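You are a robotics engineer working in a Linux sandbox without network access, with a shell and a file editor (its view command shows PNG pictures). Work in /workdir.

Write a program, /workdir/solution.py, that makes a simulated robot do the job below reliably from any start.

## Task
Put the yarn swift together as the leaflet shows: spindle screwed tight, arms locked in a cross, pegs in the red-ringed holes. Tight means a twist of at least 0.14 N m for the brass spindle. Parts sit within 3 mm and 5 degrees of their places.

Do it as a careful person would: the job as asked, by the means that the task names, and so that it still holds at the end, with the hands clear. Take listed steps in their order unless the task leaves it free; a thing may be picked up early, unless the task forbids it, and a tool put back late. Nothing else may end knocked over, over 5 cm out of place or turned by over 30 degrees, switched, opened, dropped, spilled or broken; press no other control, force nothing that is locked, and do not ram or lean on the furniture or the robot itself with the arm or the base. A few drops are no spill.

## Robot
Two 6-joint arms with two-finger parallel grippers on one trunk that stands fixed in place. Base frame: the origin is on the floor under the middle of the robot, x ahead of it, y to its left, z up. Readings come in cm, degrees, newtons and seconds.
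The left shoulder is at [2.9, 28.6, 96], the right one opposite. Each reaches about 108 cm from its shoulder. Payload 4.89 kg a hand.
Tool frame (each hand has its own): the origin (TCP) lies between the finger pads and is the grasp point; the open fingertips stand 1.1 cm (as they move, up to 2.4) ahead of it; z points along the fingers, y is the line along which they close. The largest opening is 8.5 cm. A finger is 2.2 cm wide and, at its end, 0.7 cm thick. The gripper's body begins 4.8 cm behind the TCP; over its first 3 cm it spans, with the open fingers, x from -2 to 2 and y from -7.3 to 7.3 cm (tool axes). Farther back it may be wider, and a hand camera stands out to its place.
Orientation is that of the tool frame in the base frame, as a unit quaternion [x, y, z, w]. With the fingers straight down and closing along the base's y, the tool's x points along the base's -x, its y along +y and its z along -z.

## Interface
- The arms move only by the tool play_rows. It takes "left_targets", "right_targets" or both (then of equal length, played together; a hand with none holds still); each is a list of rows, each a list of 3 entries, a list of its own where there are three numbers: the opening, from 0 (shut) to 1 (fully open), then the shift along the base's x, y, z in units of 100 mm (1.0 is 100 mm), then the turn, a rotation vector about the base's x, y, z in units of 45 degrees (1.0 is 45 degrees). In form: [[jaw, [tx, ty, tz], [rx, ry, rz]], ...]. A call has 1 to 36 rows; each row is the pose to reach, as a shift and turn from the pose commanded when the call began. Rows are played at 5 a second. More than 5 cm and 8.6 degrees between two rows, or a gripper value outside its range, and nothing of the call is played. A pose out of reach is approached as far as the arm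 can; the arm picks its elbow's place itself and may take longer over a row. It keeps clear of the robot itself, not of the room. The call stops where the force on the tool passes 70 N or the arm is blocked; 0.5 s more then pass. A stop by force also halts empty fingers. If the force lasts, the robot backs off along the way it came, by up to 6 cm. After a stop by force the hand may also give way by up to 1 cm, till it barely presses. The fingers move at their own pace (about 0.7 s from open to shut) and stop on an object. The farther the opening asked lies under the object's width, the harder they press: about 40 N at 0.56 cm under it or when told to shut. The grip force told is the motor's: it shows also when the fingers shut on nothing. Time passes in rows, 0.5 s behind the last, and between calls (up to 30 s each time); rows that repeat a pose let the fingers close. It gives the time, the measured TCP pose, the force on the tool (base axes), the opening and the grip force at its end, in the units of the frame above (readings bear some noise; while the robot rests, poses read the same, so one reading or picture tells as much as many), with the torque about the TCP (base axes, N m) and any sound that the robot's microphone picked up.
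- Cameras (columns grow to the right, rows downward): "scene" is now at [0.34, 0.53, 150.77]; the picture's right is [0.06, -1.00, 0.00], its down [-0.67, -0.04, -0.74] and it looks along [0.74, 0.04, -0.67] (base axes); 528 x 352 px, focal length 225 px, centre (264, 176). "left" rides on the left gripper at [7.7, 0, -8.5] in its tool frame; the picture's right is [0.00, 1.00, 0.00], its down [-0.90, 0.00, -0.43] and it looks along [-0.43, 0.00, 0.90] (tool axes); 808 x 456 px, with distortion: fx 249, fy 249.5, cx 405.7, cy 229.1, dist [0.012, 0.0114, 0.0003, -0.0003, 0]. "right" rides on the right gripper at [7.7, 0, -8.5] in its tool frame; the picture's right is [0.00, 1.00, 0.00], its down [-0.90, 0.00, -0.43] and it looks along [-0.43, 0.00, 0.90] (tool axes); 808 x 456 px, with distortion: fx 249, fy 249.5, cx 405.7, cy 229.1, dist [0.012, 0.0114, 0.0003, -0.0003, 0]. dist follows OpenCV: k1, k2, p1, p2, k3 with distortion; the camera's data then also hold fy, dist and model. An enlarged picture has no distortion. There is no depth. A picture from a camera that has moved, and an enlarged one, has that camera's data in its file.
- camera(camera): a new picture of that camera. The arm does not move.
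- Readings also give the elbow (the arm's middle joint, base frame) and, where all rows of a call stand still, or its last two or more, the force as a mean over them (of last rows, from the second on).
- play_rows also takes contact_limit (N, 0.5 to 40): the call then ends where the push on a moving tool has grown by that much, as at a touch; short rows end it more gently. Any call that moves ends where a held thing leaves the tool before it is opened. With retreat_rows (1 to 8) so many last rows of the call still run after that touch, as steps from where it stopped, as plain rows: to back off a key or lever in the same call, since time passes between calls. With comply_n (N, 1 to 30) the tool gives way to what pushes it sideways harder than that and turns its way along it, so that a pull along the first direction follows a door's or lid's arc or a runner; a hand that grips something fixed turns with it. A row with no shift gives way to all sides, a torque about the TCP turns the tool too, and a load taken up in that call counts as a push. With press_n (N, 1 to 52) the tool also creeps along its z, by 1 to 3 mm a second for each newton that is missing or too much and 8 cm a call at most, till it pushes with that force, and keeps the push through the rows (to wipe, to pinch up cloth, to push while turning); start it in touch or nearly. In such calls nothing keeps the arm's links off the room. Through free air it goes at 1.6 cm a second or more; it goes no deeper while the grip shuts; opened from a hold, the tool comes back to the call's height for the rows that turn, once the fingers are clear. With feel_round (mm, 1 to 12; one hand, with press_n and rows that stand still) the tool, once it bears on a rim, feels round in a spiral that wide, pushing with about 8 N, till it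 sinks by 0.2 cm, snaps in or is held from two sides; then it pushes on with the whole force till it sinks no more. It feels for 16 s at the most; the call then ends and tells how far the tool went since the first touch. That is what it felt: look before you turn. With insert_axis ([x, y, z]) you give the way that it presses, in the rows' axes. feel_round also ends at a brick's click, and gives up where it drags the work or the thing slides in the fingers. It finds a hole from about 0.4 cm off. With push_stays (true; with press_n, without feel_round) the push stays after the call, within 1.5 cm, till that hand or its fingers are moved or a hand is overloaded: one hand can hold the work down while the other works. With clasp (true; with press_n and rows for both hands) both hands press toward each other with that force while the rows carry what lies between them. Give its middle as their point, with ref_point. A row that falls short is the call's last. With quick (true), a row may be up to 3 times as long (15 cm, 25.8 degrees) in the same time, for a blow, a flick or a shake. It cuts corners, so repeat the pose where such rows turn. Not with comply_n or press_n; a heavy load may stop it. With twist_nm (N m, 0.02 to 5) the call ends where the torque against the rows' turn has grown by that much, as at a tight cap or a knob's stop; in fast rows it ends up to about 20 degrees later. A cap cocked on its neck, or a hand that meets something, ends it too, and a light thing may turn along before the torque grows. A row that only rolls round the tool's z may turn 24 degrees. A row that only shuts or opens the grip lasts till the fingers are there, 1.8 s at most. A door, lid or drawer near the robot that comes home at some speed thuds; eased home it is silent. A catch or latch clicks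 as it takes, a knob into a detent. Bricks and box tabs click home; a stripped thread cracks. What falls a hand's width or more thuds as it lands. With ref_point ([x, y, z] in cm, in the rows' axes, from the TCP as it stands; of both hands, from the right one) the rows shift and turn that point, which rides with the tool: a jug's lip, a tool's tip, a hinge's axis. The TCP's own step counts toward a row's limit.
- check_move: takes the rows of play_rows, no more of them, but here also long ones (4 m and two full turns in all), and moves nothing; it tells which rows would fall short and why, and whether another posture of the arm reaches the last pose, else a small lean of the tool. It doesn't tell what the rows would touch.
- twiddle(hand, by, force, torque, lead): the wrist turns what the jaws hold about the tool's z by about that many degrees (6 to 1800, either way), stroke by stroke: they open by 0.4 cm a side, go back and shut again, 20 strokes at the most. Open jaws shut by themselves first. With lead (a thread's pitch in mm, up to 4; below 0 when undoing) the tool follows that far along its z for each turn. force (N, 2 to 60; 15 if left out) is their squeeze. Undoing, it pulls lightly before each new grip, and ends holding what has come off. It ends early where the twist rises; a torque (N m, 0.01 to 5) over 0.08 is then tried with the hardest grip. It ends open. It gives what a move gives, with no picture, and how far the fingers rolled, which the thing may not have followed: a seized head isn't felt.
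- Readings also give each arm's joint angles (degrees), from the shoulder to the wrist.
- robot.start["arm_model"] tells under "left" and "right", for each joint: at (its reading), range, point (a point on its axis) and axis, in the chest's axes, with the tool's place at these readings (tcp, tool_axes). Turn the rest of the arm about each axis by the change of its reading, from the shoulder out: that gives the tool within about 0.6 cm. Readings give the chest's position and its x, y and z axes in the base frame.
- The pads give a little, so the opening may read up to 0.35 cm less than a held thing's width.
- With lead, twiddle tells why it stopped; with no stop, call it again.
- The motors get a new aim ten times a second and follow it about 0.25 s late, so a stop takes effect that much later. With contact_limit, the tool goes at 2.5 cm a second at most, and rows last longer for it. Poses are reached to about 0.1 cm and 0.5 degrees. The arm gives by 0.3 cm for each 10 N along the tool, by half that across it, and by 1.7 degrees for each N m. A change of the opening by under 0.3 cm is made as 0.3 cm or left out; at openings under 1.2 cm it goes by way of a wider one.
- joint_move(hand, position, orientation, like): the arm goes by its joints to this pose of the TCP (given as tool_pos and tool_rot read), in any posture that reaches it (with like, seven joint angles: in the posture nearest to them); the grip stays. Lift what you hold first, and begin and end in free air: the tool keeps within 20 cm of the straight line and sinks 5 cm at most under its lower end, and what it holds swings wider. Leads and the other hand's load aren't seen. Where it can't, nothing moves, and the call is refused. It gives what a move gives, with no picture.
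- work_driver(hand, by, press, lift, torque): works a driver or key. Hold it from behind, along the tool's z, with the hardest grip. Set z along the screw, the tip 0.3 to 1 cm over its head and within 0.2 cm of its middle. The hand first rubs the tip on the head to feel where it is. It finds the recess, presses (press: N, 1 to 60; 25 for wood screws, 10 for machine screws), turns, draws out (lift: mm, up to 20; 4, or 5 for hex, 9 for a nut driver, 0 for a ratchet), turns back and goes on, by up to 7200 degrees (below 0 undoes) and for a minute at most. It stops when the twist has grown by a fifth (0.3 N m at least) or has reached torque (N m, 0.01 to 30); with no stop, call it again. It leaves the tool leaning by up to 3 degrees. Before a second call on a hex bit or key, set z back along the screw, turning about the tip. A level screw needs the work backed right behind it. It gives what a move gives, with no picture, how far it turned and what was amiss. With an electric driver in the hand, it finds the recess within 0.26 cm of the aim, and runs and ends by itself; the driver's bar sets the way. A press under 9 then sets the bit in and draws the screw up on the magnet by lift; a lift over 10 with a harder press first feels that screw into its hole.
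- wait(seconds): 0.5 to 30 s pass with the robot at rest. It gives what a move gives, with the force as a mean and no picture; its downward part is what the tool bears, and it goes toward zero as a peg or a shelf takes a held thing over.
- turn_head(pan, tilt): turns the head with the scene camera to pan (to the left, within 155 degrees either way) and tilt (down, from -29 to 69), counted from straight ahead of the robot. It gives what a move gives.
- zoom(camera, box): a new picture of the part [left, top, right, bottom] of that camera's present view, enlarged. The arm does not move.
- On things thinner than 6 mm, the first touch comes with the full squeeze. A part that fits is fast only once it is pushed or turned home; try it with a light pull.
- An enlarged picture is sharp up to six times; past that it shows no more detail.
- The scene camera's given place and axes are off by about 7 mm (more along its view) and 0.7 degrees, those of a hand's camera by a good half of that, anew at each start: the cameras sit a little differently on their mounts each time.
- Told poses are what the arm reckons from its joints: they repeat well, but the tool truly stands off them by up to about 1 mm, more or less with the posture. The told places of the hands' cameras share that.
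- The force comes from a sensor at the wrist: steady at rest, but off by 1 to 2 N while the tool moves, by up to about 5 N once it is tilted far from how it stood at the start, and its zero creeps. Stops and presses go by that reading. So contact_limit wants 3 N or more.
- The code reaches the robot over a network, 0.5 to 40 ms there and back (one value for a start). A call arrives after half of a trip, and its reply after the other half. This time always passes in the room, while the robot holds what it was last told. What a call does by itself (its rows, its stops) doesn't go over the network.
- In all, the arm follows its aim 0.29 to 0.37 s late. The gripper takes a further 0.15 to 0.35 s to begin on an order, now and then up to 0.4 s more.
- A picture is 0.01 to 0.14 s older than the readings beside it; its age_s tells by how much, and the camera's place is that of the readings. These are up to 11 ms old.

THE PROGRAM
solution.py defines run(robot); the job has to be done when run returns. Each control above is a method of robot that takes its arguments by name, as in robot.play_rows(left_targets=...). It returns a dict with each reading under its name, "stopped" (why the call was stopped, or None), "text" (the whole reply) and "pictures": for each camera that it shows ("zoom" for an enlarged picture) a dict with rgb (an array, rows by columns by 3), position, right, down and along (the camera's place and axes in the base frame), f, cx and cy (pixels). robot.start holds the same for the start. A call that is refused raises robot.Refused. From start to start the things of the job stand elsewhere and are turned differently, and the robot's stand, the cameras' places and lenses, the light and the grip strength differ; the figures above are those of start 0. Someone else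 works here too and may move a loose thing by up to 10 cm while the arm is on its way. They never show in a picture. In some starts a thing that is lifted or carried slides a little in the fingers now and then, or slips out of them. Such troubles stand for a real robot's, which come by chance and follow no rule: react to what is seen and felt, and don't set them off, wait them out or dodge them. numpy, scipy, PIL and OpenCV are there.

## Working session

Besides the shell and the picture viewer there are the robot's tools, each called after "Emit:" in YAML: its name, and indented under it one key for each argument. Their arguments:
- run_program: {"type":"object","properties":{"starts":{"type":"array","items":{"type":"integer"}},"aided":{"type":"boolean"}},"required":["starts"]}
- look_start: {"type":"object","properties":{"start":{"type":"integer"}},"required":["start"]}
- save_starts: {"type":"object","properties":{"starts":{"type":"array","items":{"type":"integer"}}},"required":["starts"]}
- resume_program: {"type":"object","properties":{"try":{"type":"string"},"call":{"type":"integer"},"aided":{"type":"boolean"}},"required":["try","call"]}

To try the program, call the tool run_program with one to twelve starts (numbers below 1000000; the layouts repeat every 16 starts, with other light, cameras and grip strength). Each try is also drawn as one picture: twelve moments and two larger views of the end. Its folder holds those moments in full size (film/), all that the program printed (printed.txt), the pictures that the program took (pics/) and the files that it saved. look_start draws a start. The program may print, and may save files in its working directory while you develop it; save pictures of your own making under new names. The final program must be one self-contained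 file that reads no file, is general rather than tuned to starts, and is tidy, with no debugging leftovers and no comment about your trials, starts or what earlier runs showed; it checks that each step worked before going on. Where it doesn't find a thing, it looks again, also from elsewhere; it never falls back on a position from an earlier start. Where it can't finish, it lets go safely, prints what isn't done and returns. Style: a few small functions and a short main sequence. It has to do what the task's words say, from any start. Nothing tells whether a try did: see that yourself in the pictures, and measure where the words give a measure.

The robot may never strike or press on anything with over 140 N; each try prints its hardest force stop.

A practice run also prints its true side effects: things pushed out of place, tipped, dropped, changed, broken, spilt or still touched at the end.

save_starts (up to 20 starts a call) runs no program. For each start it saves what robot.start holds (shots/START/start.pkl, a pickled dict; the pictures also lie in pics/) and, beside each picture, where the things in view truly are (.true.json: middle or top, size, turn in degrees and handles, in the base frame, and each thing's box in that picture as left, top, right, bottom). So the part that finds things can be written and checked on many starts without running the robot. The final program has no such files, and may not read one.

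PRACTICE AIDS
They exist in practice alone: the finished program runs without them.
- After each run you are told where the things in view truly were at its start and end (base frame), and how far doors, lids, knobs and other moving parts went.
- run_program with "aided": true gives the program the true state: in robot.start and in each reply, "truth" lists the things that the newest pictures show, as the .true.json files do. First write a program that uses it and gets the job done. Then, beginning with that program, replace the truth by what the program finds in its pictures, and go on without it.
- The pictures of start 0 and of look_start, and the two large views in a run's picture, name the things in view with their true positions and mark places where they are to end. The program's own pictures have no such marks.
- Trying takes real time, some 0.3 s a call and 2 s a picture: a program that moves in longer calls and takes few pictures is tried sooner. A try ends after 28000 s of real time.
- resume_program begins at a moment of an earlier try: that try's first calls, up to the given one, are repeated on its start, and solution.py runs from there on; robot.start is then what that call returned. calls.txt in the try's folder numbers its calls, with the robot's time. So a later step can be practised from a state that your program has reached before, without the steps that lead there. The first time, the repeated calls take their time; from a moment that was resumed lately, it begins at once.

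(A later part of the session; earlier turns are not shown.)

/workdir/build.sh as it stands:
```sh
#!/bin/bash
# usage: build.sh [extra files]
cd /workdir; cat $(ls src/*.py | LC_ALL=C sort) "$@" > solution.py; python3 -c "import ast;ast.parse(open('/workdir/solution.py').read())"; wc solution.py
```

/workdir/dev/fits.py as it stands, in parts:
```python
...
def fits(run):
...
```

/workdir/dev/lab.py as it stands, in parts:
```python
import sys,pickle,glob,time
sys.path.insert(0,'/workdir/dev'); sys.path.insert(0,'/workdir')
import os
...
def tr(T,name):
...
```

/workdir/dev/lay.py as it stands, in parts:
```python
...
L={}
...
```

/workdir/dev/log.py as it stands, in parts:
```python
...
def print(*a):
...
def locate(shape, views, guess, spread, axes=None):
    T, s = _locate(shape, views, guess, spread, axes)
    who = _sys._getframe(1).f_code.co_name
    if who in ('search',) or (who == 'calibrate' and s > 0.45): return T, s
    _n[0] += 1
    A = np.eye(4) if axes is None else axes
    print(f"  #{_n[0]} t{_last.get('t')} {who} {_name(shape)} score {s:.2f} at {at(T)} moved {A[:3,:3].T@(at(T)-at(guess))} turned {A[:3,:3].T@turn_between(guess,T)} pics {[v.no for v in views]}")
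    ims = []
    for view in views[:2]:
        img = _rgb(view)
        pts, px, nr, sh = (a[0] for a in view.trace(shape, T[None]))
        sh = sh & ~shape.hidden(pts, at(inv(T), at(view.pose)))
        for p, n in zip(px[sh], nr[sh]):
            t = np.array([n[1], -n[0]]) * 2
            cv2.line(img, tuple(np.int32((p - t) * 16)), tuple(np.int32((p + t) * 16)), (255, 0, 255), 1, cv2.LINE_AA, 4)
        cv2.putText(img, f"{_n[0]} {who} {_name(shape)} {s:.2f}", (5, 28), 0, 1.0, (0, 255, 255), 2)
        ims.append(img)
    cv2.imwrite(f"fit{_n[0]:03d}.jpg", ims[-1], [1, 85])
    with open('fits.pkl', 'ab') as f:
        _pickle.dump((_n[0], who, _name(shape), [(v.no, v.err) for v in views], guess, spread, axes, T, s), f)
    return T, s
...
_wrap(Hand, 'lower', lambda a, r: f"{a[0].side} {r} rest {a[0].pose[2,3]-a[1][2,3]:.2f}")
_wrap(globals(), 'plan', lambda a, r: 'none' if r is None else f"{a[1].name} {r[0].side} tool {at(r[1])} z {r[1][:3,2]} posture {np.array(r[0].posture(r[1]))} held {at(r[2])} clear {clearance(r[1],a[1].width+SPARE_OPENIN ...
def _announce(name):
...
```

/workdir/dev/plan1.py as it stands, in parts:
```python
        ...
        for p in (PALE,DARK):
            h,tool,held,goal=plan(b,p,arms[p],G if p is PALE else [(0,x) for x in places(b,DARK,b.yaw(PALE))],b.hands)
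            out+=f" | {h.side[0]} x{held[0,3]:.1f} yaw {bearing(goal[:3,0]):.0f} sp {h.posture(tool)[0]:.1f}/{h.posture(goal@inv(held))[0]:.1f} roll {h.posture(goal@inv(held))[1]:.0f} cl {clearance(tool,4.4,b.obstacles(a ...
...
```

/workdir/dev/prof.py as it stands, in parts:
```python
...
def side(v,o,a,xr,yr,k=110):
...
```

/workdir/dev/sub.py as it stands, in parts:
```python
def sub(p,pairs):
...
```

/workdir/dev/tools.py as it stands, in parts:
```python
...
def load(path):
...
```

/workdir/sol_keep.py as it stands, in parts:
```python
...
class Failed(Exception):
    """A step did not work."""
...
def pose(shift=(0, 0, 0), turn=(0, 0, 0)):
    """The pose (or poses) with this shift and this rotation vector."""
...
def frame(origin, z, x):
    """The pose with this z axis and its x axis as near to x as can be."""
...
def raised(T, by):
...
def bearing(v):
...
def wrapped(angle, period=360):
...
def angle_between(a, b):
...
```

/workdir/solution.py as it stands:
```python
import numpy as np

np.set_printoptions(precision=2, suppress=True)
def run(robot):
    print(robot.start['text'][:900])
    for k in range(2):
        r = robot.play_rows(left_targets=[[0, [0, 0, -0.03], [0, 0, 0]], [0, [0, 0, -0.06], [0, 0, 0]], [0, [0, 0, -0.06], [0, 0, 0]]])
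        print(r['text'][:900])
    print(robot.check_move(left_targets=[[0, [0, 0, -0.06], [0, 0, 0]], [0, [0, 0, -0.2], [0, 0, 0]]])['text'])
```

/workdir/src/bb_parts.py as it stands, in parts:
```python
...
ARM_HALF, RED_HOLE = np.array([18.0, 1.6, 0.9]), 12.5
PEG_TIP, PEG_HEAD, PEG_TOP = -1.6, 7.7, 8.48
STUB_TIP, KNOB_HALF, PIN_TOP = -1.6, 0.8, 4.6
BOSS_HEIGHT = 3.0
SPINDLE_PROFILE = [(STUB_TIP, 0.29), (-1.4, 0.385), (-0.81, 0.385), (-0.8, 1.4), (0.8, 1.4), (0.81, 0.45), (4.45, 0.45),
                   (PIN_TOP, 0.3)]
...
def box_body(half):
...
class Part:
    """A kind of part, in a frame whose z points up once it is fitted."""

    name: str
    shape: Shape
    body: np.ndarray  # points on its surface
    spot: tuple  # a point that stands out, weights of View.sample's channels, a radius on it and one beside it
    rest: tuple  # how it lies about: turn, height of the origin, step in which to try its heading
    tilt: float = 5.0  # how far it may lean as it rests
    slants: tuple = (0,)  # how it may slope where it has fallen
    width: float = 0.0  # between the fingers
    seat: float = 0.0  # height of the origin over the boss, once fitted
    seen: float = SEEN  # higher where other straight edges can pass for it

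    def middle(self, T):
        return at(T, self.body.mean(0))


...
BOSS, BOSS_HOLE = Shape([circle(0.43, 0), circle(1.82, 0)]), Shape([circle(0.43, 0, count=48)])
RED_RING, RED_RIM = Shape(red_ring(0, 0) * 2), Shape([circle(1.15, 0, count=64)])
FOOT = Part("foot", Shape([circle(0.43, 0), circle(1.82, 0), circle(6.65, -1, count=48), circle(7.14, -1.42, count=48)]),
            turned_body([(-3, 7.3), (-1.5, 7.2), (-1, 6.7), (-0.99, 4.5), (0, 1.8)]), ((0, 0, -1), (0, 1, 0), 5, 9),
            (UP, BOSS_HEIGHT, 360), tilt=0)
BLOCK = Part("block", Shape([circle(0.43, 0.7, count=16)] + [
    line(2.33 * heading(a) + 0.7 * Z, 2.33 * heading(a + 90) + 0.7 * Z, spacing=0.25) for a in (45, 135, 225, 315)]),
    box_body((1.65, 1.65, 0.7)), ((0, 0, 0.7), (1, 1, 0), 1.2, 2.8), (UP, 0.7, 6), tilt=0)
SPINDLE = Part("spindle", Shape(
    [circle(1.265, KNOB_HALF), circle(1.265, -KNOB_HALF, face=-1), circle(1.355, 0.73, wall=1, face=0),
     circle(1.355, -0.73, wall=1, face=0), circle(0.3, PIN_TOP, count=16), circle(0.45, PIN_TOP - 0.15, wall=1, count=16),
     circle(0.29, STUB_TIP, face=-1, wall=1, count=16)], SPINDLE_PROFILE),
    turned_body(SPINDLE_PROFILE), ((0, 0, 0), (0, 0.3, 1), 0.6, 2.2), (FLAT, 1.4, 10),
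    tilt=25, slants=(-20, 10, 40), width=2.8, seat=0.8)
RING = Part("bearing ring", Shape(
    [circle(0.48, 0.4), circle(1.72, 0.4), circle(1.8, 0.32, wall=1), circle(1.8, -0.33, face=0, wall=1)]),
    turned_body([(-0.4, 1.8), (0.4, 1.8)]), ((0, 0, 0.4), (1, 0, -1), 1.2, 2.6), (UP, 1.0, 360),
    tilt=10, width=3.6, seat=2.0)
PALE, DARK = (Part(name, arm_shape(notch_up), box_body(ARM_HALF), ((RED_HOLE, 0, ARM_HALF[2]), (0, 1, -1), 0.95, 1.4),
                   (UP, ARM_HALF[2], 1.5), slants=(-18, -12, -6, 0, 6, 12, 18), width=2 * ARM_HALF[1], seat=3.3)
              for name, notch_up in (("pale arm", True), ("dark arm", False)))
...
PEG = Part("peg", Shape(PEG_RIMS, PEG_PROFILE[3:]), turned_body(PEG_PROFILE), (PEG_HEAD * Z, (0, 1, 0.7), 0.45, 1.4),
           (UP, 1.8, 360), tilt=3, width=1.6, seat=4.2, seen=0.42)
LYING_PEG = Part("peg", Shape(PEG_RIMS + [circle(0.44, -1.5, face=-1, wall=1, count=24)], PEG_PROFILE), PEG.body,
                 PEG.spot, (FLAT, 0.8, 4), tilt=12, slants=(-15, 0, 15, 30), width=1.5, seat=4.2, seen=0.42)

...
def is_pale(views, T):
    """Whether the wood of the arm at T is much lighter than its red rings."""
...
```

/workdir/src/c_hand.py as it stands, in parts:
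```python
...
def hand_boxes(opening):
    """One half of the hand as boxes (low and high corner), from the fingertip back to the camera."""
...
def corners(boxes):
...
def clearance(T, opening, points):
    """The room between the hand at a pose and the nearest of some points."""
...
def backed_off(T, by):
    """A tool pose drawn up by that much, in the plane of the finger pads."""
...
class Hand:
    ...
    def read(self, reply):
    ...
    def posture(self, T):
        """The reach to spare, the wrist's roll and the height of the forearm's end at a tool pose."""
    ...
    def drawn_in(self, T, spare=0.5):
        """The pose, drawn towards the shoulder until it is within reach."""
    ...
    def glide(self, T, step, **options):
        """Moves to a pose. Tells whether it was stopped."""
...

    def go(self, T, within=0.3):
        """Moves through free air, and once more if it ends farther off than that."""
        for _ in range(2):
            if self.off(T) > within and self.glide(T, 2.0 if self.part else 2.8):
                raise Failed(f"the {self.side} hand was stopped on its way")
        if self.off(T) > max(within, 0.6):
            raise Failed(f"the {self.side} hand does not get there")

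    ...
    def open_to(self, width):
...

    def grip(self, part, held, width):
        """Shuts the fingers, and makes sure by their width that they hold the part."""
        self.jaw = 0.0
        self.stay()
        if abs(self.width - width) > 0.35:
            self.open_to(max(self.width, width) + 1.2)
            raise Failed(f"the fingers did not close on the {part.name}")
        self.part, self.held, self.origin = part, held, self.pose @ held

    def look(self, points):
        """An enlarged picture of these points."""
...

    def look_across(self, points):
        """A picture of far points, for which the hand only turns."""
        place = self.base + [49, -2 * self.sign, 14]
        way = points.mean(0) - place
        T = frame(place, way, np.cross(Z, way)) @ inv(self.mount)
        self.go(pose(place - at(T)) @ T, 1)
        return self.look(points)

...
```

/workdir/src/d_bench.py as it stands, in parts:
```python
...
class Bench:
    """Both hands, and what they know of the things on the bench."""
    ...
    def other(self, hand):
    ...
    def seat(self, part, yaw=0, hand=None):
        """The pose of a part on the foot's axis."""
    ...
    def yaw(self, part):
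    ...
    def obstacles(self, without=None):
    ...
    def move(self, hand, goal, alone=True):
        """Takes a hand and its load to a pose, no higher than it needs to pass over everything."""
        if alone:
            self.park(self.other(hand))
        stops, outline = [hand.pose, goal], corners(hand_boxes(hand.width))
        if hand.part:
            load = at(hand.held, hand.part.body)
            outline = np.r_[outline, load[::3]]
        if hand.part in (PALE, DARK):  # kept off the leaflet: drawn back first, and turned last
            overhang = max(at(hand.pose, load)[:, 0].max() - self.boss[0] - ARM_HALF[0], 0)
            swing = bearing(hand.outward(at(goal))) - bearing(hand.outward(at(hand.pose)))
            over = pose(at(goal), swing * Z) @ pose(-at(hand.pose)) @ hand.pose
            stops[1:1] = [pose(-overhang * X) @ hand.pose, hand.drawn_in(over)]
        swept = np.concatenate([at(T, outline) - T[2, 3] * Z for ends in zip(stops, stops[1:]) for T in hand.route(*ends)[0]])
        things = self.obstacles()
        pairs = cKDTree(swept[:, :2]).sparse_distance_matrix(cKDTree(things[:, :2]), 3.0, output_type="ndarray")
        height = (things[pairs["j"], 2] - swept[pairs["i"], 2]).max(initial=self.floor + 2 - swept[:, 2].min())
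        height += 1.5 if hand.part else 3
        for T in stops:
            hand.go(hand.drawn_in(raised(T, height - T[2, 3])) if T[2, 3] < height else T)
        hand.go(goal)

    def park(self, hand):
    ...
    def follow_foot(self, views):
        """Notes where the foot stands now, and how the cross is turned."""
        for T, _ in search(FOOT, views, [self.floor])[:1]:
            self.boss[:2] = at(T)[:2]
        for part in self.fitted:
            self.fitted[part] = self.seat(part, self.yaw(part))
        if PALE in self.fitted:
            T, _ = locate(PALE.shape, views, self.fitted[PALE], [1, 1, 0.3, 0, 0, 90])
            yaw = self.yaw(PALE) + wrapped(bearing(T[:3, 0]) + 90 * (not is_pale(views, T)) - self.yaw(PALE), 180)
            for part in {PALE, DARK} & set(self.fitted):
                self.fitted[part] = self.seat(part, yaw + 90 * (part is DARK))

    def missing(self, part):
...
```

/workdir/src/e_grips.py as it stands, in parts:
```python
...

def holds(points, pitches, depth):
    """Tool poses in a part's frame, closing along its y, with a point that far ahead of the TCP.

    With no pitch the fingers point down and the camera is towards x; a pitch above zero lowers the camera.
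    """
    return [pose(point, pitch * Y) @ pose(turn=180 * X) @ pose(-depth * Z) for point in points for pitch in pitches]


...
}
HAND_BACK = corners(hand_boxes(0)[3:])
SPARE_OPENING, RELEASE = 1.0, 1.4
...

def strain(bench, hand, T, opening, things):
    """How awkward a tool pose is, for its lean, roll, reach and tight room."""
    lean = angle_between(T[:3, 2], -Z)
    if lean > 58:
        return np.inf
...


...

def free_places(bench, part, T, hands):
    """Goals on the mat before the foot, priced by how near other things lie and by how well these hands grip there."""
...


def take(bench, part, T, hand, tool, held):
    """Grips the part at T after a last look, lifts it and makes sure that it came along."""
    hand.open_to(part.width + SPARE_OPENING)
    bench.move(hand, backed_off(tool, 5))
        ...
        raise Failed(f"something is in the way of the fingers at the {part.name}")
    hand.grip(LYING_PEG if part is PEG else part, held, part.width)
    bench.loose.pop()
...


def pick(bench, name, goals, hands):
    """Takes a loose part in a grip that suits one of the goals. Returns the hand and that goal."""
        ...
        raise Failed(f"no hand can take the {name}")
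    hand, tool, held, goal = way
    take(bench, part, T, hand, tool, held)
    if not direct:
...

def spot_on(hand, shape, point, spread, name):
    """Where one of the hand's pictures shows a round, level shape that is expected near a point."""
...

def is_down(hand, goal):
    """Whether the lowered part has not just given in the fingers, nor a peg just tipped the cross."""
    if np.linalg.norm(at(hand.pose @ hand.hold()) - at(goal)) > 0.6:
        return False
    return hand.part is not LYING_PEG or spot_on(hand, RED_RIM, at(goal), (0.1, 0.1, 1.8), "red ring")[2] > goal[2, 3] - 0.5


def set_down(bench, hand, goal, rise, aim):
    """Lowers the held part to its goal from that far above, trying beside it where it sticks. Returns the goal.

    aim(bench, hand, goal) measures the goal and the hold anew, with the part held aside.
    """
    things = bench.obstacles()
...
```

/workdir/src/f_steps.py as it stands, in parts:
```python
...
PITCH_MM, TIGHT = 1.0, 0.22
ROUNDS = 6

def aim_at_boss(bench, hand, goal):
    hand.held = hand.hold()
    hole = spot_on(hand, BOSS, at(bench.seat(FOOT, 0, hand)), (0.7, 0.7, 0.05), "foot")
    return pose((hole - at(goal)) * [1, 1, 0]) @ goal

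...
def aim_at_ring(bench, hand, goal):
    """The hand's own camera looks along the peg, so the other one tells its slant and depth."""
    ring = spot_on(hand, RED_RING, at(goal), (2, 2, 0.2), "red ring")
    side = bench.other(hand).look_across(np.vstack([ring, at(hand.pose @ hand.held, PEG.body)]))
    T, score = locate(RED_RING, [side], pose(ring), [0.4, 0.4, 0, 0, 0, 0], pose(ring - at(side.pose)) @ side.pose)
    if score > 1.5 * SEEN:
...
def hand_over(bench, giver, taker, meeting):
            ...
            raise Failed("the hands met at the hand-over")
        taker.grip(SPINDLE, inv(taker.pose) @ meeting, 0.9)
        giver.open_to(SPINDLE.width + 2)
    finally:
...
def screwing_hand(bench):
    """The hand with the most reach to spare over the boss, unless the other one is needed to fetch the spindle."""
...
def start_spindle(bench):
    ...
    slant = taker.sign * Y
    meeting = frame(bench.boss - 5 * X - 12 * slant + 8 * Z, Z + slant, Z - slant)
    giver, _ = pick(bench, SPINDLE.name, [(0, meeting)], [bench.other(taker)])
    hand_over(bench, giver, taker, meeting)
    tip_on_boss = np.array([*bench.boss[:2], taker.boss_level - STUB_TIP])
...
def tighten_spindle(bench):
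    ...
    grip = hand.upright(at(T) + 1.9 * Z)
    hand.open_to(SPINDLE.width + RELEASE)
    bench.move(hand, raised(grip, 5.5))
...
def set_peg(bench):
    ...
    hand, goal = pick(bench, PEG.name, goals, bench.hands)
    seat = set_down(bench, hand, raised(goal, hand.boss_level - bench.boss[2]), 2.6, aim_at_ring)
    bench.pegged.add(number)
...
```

```bash
cd /workdir && grep -h -i 'sound\|heard' runs/023_*/log.txt | cut -c1-120 | sort | uniq -c | sort -rn | head; grep -h 'torque asked' runs/023_*/log.txt | cut -c1-260 | head -4;  awk '/== .*pale arm/{n++} n==1' runs/023_start30/log.txt | grep -A2 ' lower' | cut -c1-170
python3 - <<'E'
import sys
sys.path.insert(0,'/workdir/dev')
from sub import sub
sub('bb_parts.py',[
("    width: float = 0.0  # between the fingers\n",""),
(" width=2.8, seat=0.8)"," seat=0.8)"),
("tilt=10, width=3.6, seat=2.0)","tilt=10, seat=2.0)"),
(" width=2 * ARM_HALF[1], seat=3.3)"," seat=3.3)"),
("tilt=3, width=1.6, seat","tilt=3, seat"),
(" width=1.5, seat=4.2"," seat=4.2"),
("STUB_TIP, KNOB_HALF, PIN_TOP = -1.6, 0.8, 4.6\n","STUB_TIP, KNOB_HALF, PIN_TOP = -1.6, 0.8, 4.6\nKNOB_WIDTH, PIN_WIDTH = 2.8, 0.9\n"),
("[(-3, 7.3), (-1.5, 7.2), (-1, 6.7),","[(-3, 7.4), (-1.9, 7.4), (-1, 6.7),"),
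])
sub('c_hand.py',[
("def go(self, T, within=0.3):","def go(self, T, within=0.3, **options):"),
("self.glide(T, 2.0 if self.part else 2.8):","self.glide(T, 2.0 if self.part else 2.8, **options):"),
])
sub('d_bench.py',[
("""            hand.go(hand.drawn_in(raised(T, height - T[2, 3])) if T[2, 3] < height else T)
        hand.go(goal)
""","""            hand.go(hand.drawn_in(raised(T, height - T[2, 3])) if T[2, 3] < height else T)
        hand.go(goal, contact_limit=10)
"""),
("""            yaw = self.yaw(PALE) + wrapped(bearing(T[:3, 0]) + 90 * (not is_pale(views, T)) - self.yaw(PALE), 180)
            for part in {PALE, DARK} & set(self.fitted):
                self.fitted[part] = self.seat(part, yaw + 90 * (part is DARK))
""","""            self.turn_cross(wrapped(bearing(T[:3, 0]) + 90 * (not is_pale(views, T)) - self.yaw(PALE), 180))

    def turn_cross(self, by):
        for part in {PALE, DARK} & set(self.fitted):
            self.fitted[part] = self.seat(part, self.yaw(part) + by)
"""),
])
sub('e_grips.py',[
(("def holds(", "HAND_BACK ="), '''def holds(points, pitches, depth, width):
    """Tool poses in a part's frame that close along its y with a point that far ahead of the TCP, and the width there.

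    With no pitch the fingers point down and the camera is towards x; a pitch above zero lowers the camera.
    """
    return [(pose(point, pitch * Y) @ pose(turn=180 * X) @ pose(-depth * Z), width) for point in points for pitch in pitches]


@dataclass
class Grips:
    """The ways to take a kind of part."""

    holds: list
    step: int  # in which they can go round the part's z
    skews: tuple = (0,)  # about the part's x, which the squeeze takes out
    shifting: tuple = ()  # more holds, good only for laying the part elsewhere


ARM_GRIPS = Grips(holds(np.outer((4.5, 6.5, 8.5, 10.5), -X), (0, -12, 12, -24), 1.6, 3.2), 180, (0, 5, -5, 10, -10))
GRIPS = {
    SPINDLE: Grips(holds([0 * Z], (90, 78, 102), 1.0, KNOB_WIDTH), 10,
                   shifting=holds([2.6 * Z, 3.6 * Z], (90, 78, 102), 1.6, PIN_WIDTH)),
    RING: Grips(holds([0 * Z], (0, -12, -24), 1.8, 3.6), 15),
    PALE: ARM_GRIPS,
    DARK: ARM_GRIPS,
    PEG: Grips(holds([PEG_HEAD * Z], (0, 10, 18, 26, 32, 38), 0.3, 1.6), 15),
    LYING_PEG: Grips(holds([5 * Z], (35, 45, 55), 1.5, 1.4), 10,
                     shifting=holds([2.5 * Z, 5 * Z, 7.5 * Z], (70, 90, 110), 1.5, 1.5)),
}
'''),
(("def strain(", "def free_places("), '''def strain(bench, hand, T, opening, things, least_room=0.4):
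    """How awkward a tool pose is, for its lean, roll, reach and tight room."""
    lean = angle_between(T[:3, 2], -Z)
    if lean > 58 or at(T, HAND_BACK)[:, 2].min() < bench.floor + 0.5:
        return np.inf
    spare, roll, forearm = hand.posture(T)
    spare = min(spare, hand.posture(raised(T, 5))[0])
    if spare < 0.5 or abs(roll) > 160 or forearm < bench.floor + 13:
        return np.inf
    room = clearance(T, opening, things)
    return (lean / 25) ** 2 + (roll / 150) ** 2 + 0.5 / spare + 1 / (room + 0.1) if room >= least_room else np.inf


def effort(bench, part, poses, hands):
    """How awkward the easiest grip is on a part at one of some poses, were nothing in the way."""
    return min(10, *(strain(bench, hand, T @ hold, width, np.zeros((1, 3))) + (hold[0, 3] / 8) ** 2
                     for T, (hold, width), hand in product(poses, GRIPS[part].holds, hands)))


def plan(bench, part, T, goals, hands, anyhow=False):
    """The easiest way to take a part at T and bring it to one of the goals, which are (cost, pose).

    Returns the hand, its pose for the grip, the part's pose in it, its width and the goal; or None.
    Taken anyhow, the camera may be on either side and the fingers may have to squeeze in.
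    """
    grips, things, bottom = GRIPS[part], bench.obstacles(without=T), at(T, part.body)[:, 2].min()
    choice, best, least = grips.holds, None, np.inf
    if anyhow:
        choice = [(hold @ pose(turn=side * Z), width) for hold, width in (*choice, *grips.shifting) for side in (0, 180)]
    for hand, (hold, width) in product(hands, choice):
        opening = width + SPARE_OPENING
        tips = corners(hand_boxes(opening)[:1])
        placing, goal = min(((cost + strain(bench, hand, goal @ hold, opening, things), goal) for cost, goal in goals),
                            key=lambda option: option[0])
        placing += (hold[0, 3] / 8) ** 2
        for spin, skew in product(range(0, 360, grips.step), grips.skews) if placing < least else ():
            aligned = T @ pose(turn=spin * Z) @ pose(turn=skew * X)
            lift = max(bottom + 0.12 - at(aligned @ hold, tips)[:, 2].min(), 0)
            tool = backed_off(aligned @ hold, lift)
            cost = placing + 3 * lift + abs(skew) / 8 + strain(bench, hand, tool, opening, things, 0 if anyhow else 0.4)
            if cost < least and lift < 0.8:
                best, least = (hand, tool, inv(tool) @ aligned, width, goal), cost
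    return best


'''),
("def take(bench, part, T, hand, tool, held):","def take(bench, part, T, hand, tool, held, width):"),
("hand.open_to(part.width + SPARE_OPENING)","hand.open_to(width + SPARE_OPENING)"),
("held, part.width)","held, width)"),
("    hand, tool, held, goal = way\n    take(bench, part, T, hand, tool, held)","    hand, *grip, goal = way\n    take(bench, part, T, hand, *grip)"),
(("def spot_on(","def set_down("),'''def is_down(hand, goal):
    """Whether the lowered part has not just given in the fingers, nor a peg just tipped or turned the cross."""
    off = at(hand.pose @ hand.hold()) - at(goal)
    if np.linalg.norm(off) > 1.1 or off[2] > 0.55:
        return False
    if hand.part is not LYING_PEG:
        return True
    rim = hand.spot(RED_RIM, at(goal), (0.1, 0.1, 1.8))
    return rim is not None and rim[2] > goal[2, 3] - 0.5


'''),
])
sub('c_hand.py',[
("    def look_across(",'''    def spot(self, shape, point, spread):
        """Where a picture shows a round, level shape that is expected near a point; or None."""
        T, score = locate(shape, [self.look(point + box_body((2 + spread[0] / 2, 2 + spread[1] / 2, 0)))], pose(point),
                          [*spread, 0, 0, 0])
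        return at(T) if score > SEEN else None

    def look_across('''),
])
sub('f_steps.py',[
("""    hole = spot_on(hand, BOSS, at(bench.seat(FOOT, 0, hand)), (0.7, 0.7, 0.05), "foot")
""","""    hole = hand.spot(BOSS, at(bench.seat(FOOT, 0, hand)), (0.7, 0.7, 0.05))
    if hole is None:
        raise Failed("the foot is not where it was")
"""),
("""    ring = spot_on(hand, RED_RING, at(goal), (2, 2, 0.2), "red ring")
""","""    ring = hand.spot(RED_RING, at(goal), (2.5, 2.5, 0.2))
    if ring is None:
        raise Failed("the red ring is not where it was")
    bench.turn_cross(wrapped(bearing(ring - bench.boss) - bench.yaw(PALE), 90))
"""),
("[0.4, 0.4, 0, 0, 0, 0], pose(ring","[1.2, 1.2, 0, 0, 0, 0], pose(ring"),
("meeting, 0.9)","meeting, PIN_WIDTH)"),
("giver.open_to(SPINDLE.width + 2)","giver.open_to(KNOB_WIDTH + 2)"),
("SPINDLE.width + RELEASE","KNOB_WIDTH + RELEASE"),
("""    meeting = frame(bench.boss - 5 * X - 12 * slant + 8 * Z, Z + slant, Z - slant)
    giver, _ = pick(bench, SPINDLE.name, [(0, meeting)], [bench.other(taker)])
""","""    meetings = [(up / 8, frame(bench.boss - 5 * X - 12 * slant + up * Z, Z + slant, Z - slant)) for up in (8, 10, 12, 14)]
    giver, meeting = pick(bench, SPINDLE.name, meetings, [bench.other(taker)])
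"""),
(", 2.6, aim_at_ring)",", 3.8, aim_at_ring)"),
("ROUNDS = 6","ROUNDS = 12"),
])
s=open('/workdir/dev/log.py').read()
s=s.replace("a[1].width+SPARE_OPENING","r[3]+SPARE_OPENING").replace("""('' if r[3] is None else f" goal {at(r[3])} yaw {bearing(r[3][:3,0]):.0f} posture {np.array(r[0].posture(r[3]@inv(r[2])))}")""","""f" width {r[3]} goal {at(r[4])} yaw {bearing(r[4][:3,0]):.0f} posture {np.array(r[0].posture(r[4]@inv(r[2])))} clear {clearance(r[4]@inv(r[2]),r[3]+1,a[0].obstacles(a[2])):.1f}" """)
s=s.replace("    who = _sys._getframe(1).f_code.co_name\n","    who = _sys._getframe(1).f_code.co_name.replace('<genexpr>', 'inspect')\n")
open('/workdir/dev/log.py','w').write(s)
E
grep -n 'width' src/*.py | grep 'part.width\|SPINDLE.width'
cd dev && cat > sp6.py <<'E'
from fits import *
from lay import L
class R:
    def __init__(s,n): s.start=pickle.load(open(f'/workdir/shots/{n}/start.pkl','rb'))
seen={}
for d in sorted(glob.glob('/workdir/runs/02[23]_*')):
    run=d.split('/')[-1]; n=int(run.split('start')[1])%16
    seen[n]=[f for f in fits(run).values() if f['name']=='SPINDLE'][0]['T']
for n,S in sorted(seen.items()):
    b=Bench(R(n)); T=L[n]; b.floor=75.1
    b.boss=np.array(tr(T,'bearing')[0]['centre'])+[4,31.5,1.8]
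    for h in b.hands: h.boss_level=78.1
    arms={p:pose(tr(T,nm)[0]['centre'],tr(T,nm)[0]['yaw']*Z) for p,nm in ((PALE,'pale'),(DARK,'dark'))}
    pegs=[pose(b.boss+[-5,20.6+4.8*k,-1.2]) for k in range(4)]
    b.loose=list(arms.items())+[(PEG,P) for P in pegs]+[(BLOCK,pose(b.boss+[-4,-23,-2.3])),(RING,pose(tr(T,'bearing')[0]['centre'])),(SPINDLE,S)]
    t=time.time(); out=f"{n} S {at(S)[:2].round(1)} {bearing(S[:3,2]):.0f}"
    for k in range(3):
        taker=screwing_hand(b); slant=taker.sign*Y
        ms=[(up/8,frame(b.boss-5*X-12*slant+up*Z,Z+slant,Z-slant)) for up in (8,10,12,14)]
        hs=[b.other(taker)]
        d=plan(b,SPINDLE,S,ms,hs)
        w=d or plan(b,SPINDLE,S,free_places(b,SPINDLE,S,hs),b.hands,anyhow=True)
        if not w: out+=' NONE'; break
        h,tool,held,width,goal=w
        out+=f" | {'direct' if d else 'SHIFT'} {h.side[0]} w{width} post {np.round(h.posture(tool),1)[:2]} lean {angle_between(tool[:3,2],-Z):.0f} held {at(held)[2]:.2f} cl {clearance(tool,width+1,b.obstacles(S)):.1f} up {goal[2,3]-78.1:.0f} cl {clearance(goal@inv(held),width+1,b.obstacles(S)):.1f}"
        if d: break
        out+=f" to {(at(goal)-b.boss).round(1)} {bearing(goal[:3,2]):.0f}"; S=goal; b.loose[-1]=(SPINDLE,S)
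    print(out,f"{time.time()-t:.1f}s")
E
python3 sp6.py; sed -i 's/h,tool,held,goal=/h,tool,held,_,goal=/' plan1.py; python3 plan1.py | cut -c1-200
```

```text
      1       heard: thud
  t567.2 left STOP at [81.51  8.05 80.69] w 4.08 F [-1.5, -0.6, -1.0] T [0.1, -0.23, -0.01]: the twist at the wrist rose to the torque asked for
  t418.1 right STOP at [81.4  -2.   80.99] w 4.11 F [-0.4, -0.1, -0.2] T [0.01, -0.06, 0.01]: the twist at the wrist rose to the torque asked for
  t415.1 left STOP at [81.52  8.04 80.89] w 4.13 F [0.3, -0.3, 0.2] T [0.02, 0.03, -0.01]: the twist at the wrist rose to the torque asked for
  t397.0 left STOP at [81.48  2.98 80.87] w 4.25 F [0.2, -0.4, -0.3] T [0.04, 0.0, -0.01]: the twist at the wrist rose to the torque asked for
  t526.2 lower (0.0s): left True rest 0.04
  #31 t526.2 hold PALE score 0.53 at [81.53  3.09 82.25] moved [ 0.12  0.01 -0.64] turned [-0.02  3.92  0.09] pics [53]
  #32 t526.2 hold PALE score 0.53 at [81.53  3.1  82.28] moved [ 0.12  0.01 -0.66] turned [-0.03  4.13  0.09] pics [53]
--
  t545.9 lower (0.0s): left True rest -0.00
  #36 t545.9 hold PALE score 0.51 at [81.49  3.02 81.88] moved [ 0.06  0.   -0.34] turned [-0.    2.22 -0.02] pics [56]
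  #37 t545.9 hold PALE score 0.52 at [81.49  3.02 81.9 ] moved [ 0.06  0.   -0.36] turned [-0.    2.37 -0.02] pics [56]
--
  t623.9 lower (0.0s): right True rest 0.05
  #46 t623.9 hold DARK score 0.51 at [81.19  3.02 81.54] moved [-0.29 -0.   -0.21] turned [ 0.05  1.83 -0.05] pics [65]
  #47 t623.9 hold DARK score 0.53 at [81.14  3.02 81.57] moved [-0.35 -0.   -0.25] turned [ 0.05 -2.24 -0.39] pics [65]
--
  t692.5 lower (0.0s): left True rest -0.03
  #57 t692.5 hold LYING_PEG score 0.50 at [94.24  2.94 82.17] moved [-0.22  0.02  0.22] turned [-0.02 -0.45  0.01] pics [75]
  #58 t692.5 hold LYING_PEG score 0.48 at [94.2   2.96 82.94] moved [-0.42  0.02 -0.52] turned [ 0.01 -0.39  0.  ] pics [75]
--
  t754.2 lower (0.0s): left True rest 0.09
  #69 t754.2 hold LYING_PEG score 0.54 at [81.57 -9.48 82.35] moved [ 0.02 -0.02  0.02] turned [ 0.04  0.09 -0.01] pics [86]
  #70 t754.2 hold LYING_PEG score 0.52 at [81.23 -9.3  83.  ] moved [ 0.29 -0.04 -0.69] turned [ 0.13  4.22 -0.03] pics [86]
--
  t817.5 lower (0.0s): left True rest 0.05
  #81 t817.5 hold LYING_PEG score 0.55 at [81.5  15.53 82.33] moved [-0.02  0.05  0.  ] turned [-0.17 -0.13  0.  ] pics [97]
  #82 t817.5 hold LYING_PEG score 0.38 at [81.92 15.37 80.48] moved [-0.47  0.    1.85] turned [  0.05 -21.37   0.01] pics [97]
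--
  t875.5 lower (0.0s): left True rest 0.05
  #93 t875.5 hold LYING_PEG score 0.51 at [69.02  3.09 82.37] moved [0.   0.03 0.01] turned [-0.14 -0.15  0.  ] pics [108]
  #94 t875.5 hold LYING_PEG score 0.52 at [68.7   3.17 83.1 ] moved [ 0.32  0.02 -0.73] turned [-0.06  4.7   0.  ] pics [108]
0 S [ 82.8 -22. ] -59 | direct r w2.8 post [11.1 61. ] lean 10 held 1.30 cl 1.0 up 8 cl 9.5 0.0s
1 S [ 72.6 -20.3] 49 | direct r w2.8 post [ 17.  -39.7] lean 12 held 1.41 cl 4.9 up 8 cl 9.6 0.0s
2 S [ 79.7 -19.4] 134 | SHIFT l w0.9 post [ 2.7 15.1] lean 31 held 2.14 cl 0.4 up -2 cl 6.7 to [-13.7 -12.9  -1.6] 110 | direct r w2.8 post [ 19.4 -85.4] lean 12 held 1.29 cl 6.5 up 8 cl 9.5 0.8s
3 S [ 79.6 -15.5] -49 | direct r w2.8 post [11.8 55.3] lean 12 held 1.33 cl 3.4 up 8 cl 9.5 0.0s
4 S [ 82.3 -13.9] -113 | direct r w2.8 post [ 13.7 120.9] lean 13 held 1.44 cl 0.4 up 8 cl 9.6 0.0s
5 S [ 83.8 -25.6] 24 | direct r w2.8 post [  7.  -22.1] lean 13 held 1.47 cl 3.1 up 8 cl 9.7 0.0s
6 S [ 72.2 -29.7] 86 | direct r w2.8 post [ 23.3 -82.7] lean 12 held 1.33 cl 1.7 up 8 cl 9.5 0.0s
7 S [75.8 -7.8] 104 | direct r w2.8 post [ 15.4 -83.6] lean 13 held 1.46 cl 4.2 up 8 cl 9.7 0.0s
8 S [ 87.9 -28. ] 177 | SHIFT r w0.9 post [12.8  2. ] lean 5 held 1.60 cl 4.5 up -2 cl 7.1 to [-13.7 -12.9  -1.6] 110 | direct r w2.8 post [ 24.7 -93.3] lean 12 held 1.29 cl 6.5 up 8 cl 9.5 0.9s
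9 S [ 77.4 -23.3] -83 | direct l w2.8 post [ 1.2 50.4] lean 13 held 1.51 cl 0.6 up 14 cl 2.4 0.0s
10 S [ 85. -16.] 39 | direct r w2.8 post [  5.  -26.1] lean 12 held 1.45 cl 2.7 up 8 cl 9.7 0.0s
11 S [87.2 -3. ] -11 | direct r w2.8 post [ 2.6 27.5] lean 1 held 1.10 cl 0.8 up 8 cl 7.4 0.0s
12 S [81.3  3.5] -123 | SHIFT l w0.9 post [  9.1 -76.8] lean 2 held 1.60 cl 3.7 up -2 cl 7.0 to [-13.7 -12.9  -1.6] 110 | direct r w2.8 post [ 16.4 -81.9] lean 12 held 1.29 cl 6.5 up 8 cl 9.5 0.8s
13 S [87.6 -6.6] -112 | direct r w2.8 post [  8.5 124.3] lean 13 held 1.44 cl 0.7 up 8 cl 9.6 0.0s
14 S [78.3 -9.5] 70 | direct r w2.8 post [  9.3 -51.7] lean 12 held 1.29 cl 4.0 up 8 cl 9.5 0.0s
15 S [ 72.5 -21.4] -15 | direct r w2.8 post [17.8 19.6] lean 12 held 1.35 cl 1.5 up 8 cl 9.6 0.0s
0 [81.5  3. ] 1.7s | l x6.5 yaw -150 sp 1.5/3.2 roll -45 cl 9.7 | r x4.5 yaw 120 sp 4.4/4.0 roll 79 cl 10.0 r18(10) l10(3) l0(11) l0(16)
1 [81.5 -7. ] 1.6s | l x4.5 yaw -90 sp 3.2/4.3 roll -112 cl 8.4 | r x4.5 yaw -180 sp 8.6/4.6 roll 15 cl 5.6 r18(4) r10(16) l0(7) l0(11)
2 [81.5  8. ] 1.6s | l x4.5 yaw -160 sp 5.7/5.8 roll -33 cl 8.4 | r x6.5 yaw 110 sp 3.5/2.7 roll 91 cl 8.9 l10(3) l10(3) l0(16) l0(16)
3 [81.5 -2. ] 1.6s | l x4.5 yaw -170 sp 1.4/5.3 roll -31 cl 10.0 | r x4.5 yaw -80 sp 4.8/5.0 roll -78 cl 7.9 r26(4) r18(16) l0(11) l0(12)
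4 [81.5  8. ] 1.6s | l x4.5 yaw -160 sp 6.1/5.8 roll -33 cl 7.6 | r x6.5 yaw 110 sp 3.5/2.6 roll 91 cl 8.9 l10(3) l10(3) l0(16) l0(16)
5 [81.5  3. ] 1.6s | l x4.5 yaw -160 sp 5.9/3.8 roll -36 cl 6.9 | r x4.5 yaw 110 sp 4.1/4.8 roll 89 cl 8.7 r18(12) l18(5) l0(13) l0(14)
6 [81.5 -2. ] 1.7s | l x4.5 yaw -140 sp 12.6/2.9 roll -59 cl 2.6 | r x4.5 yaw 130 sp 5.0/5.4 roll 66 cl 8.7 r10(6) l10(3) l0(6) l0(15)
7 [81.5  8. ] 1.8s | l x4.5 yaw -160 sp 12.7/5.8 roll -33 cl 1.5 | r x6.5 yaw 110 sp 2.7/2.6 roll 91 cl 10.0 l10(3) l10(3) l0(16) l0(16)
8 [81.5 -2. ] 1.8s | l x6.5 yaw -90 sp 16.6/7.6 roll -107 cl 2.7 | r x4.5 yaw -180 sp 5.0/2.5 roll 18 cl 6.6 r18(2) r18(18) l0(9) l0(13)
9 [86.5 -2. ] 1.7s | l x4.5 yaw 20 sp 1.8/3.1 roll 138 cl 6.8 | r x4.5 yaw 110 sp 2.3/2.4 roll 85 cl 8.2 r18(9) l32(3) l0(6) l0(8)
10 [81.5  8. ] 1.8s | l x4.5 yaw -160 sp 3.7/5.8 roll -33 cl 10.0 | r x6.5 yaw 110 sp 3.5/2.7 roll 91 cl 8.9 l10(3) l10(3) l0(16) l0(16)
11 [86.5  8. ] 1.8s | l x4.5 yaw 90 sp 2.2/2.7 roll 73 cl 6.5 | r x8.5 yaw -0 sp 1.3/4.2 roll -154 cl 7.0 l26(3) l10(2) l0(7) l0(14)
12 [81.5 13. ] 1.9s | l x4.5 yaw -170 sp 3.6/7.1 roll -20 cl 10.0 | r x8.5 yaw 100 sp 2.8/1.9 roll 103 cl 9.5 l10(3) l10(7) l0(15) l0(20)
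13 [81.5 13. ] 1.9s | l x4.5 yaw -170 sp 9.4/7.2 roll -20 cl 4.7 | r x8.5 yaw 100 sp 2.8/1.9 roll 103 cl 9.5 l10(3) l0(3) l0(15) l0(20)
14 [81.5  3. ] 1.8s | l x10.2 yaw -90 sp 11.0/13.1 roll -97 cl 1.5 | r x4.5 yaw -0 sp 4.1/7.8 roll -157 cl 6.6 l18(2) l10(4) l0(10) l0(16)
15 [81.5  3. ] 1.6s | l x4.5 yaw -160 sp 5.4/3.8 roll -36 cl 7.8 | r x4.5 yaw 110 sp 10.2/4.7 roll 89 cl 8.8 r18(12) l18(5) l0(13) l0(14)
```

```bash
cd /workdir && sed -i 's/tilt=10, seat=2.0)/tilt=25, seat=2.0)/' src/bb_parts.py && ./build.sh dev/log.py && python3 -c "import solution"
```

```text
 1256  8006 61986 solution.py
```

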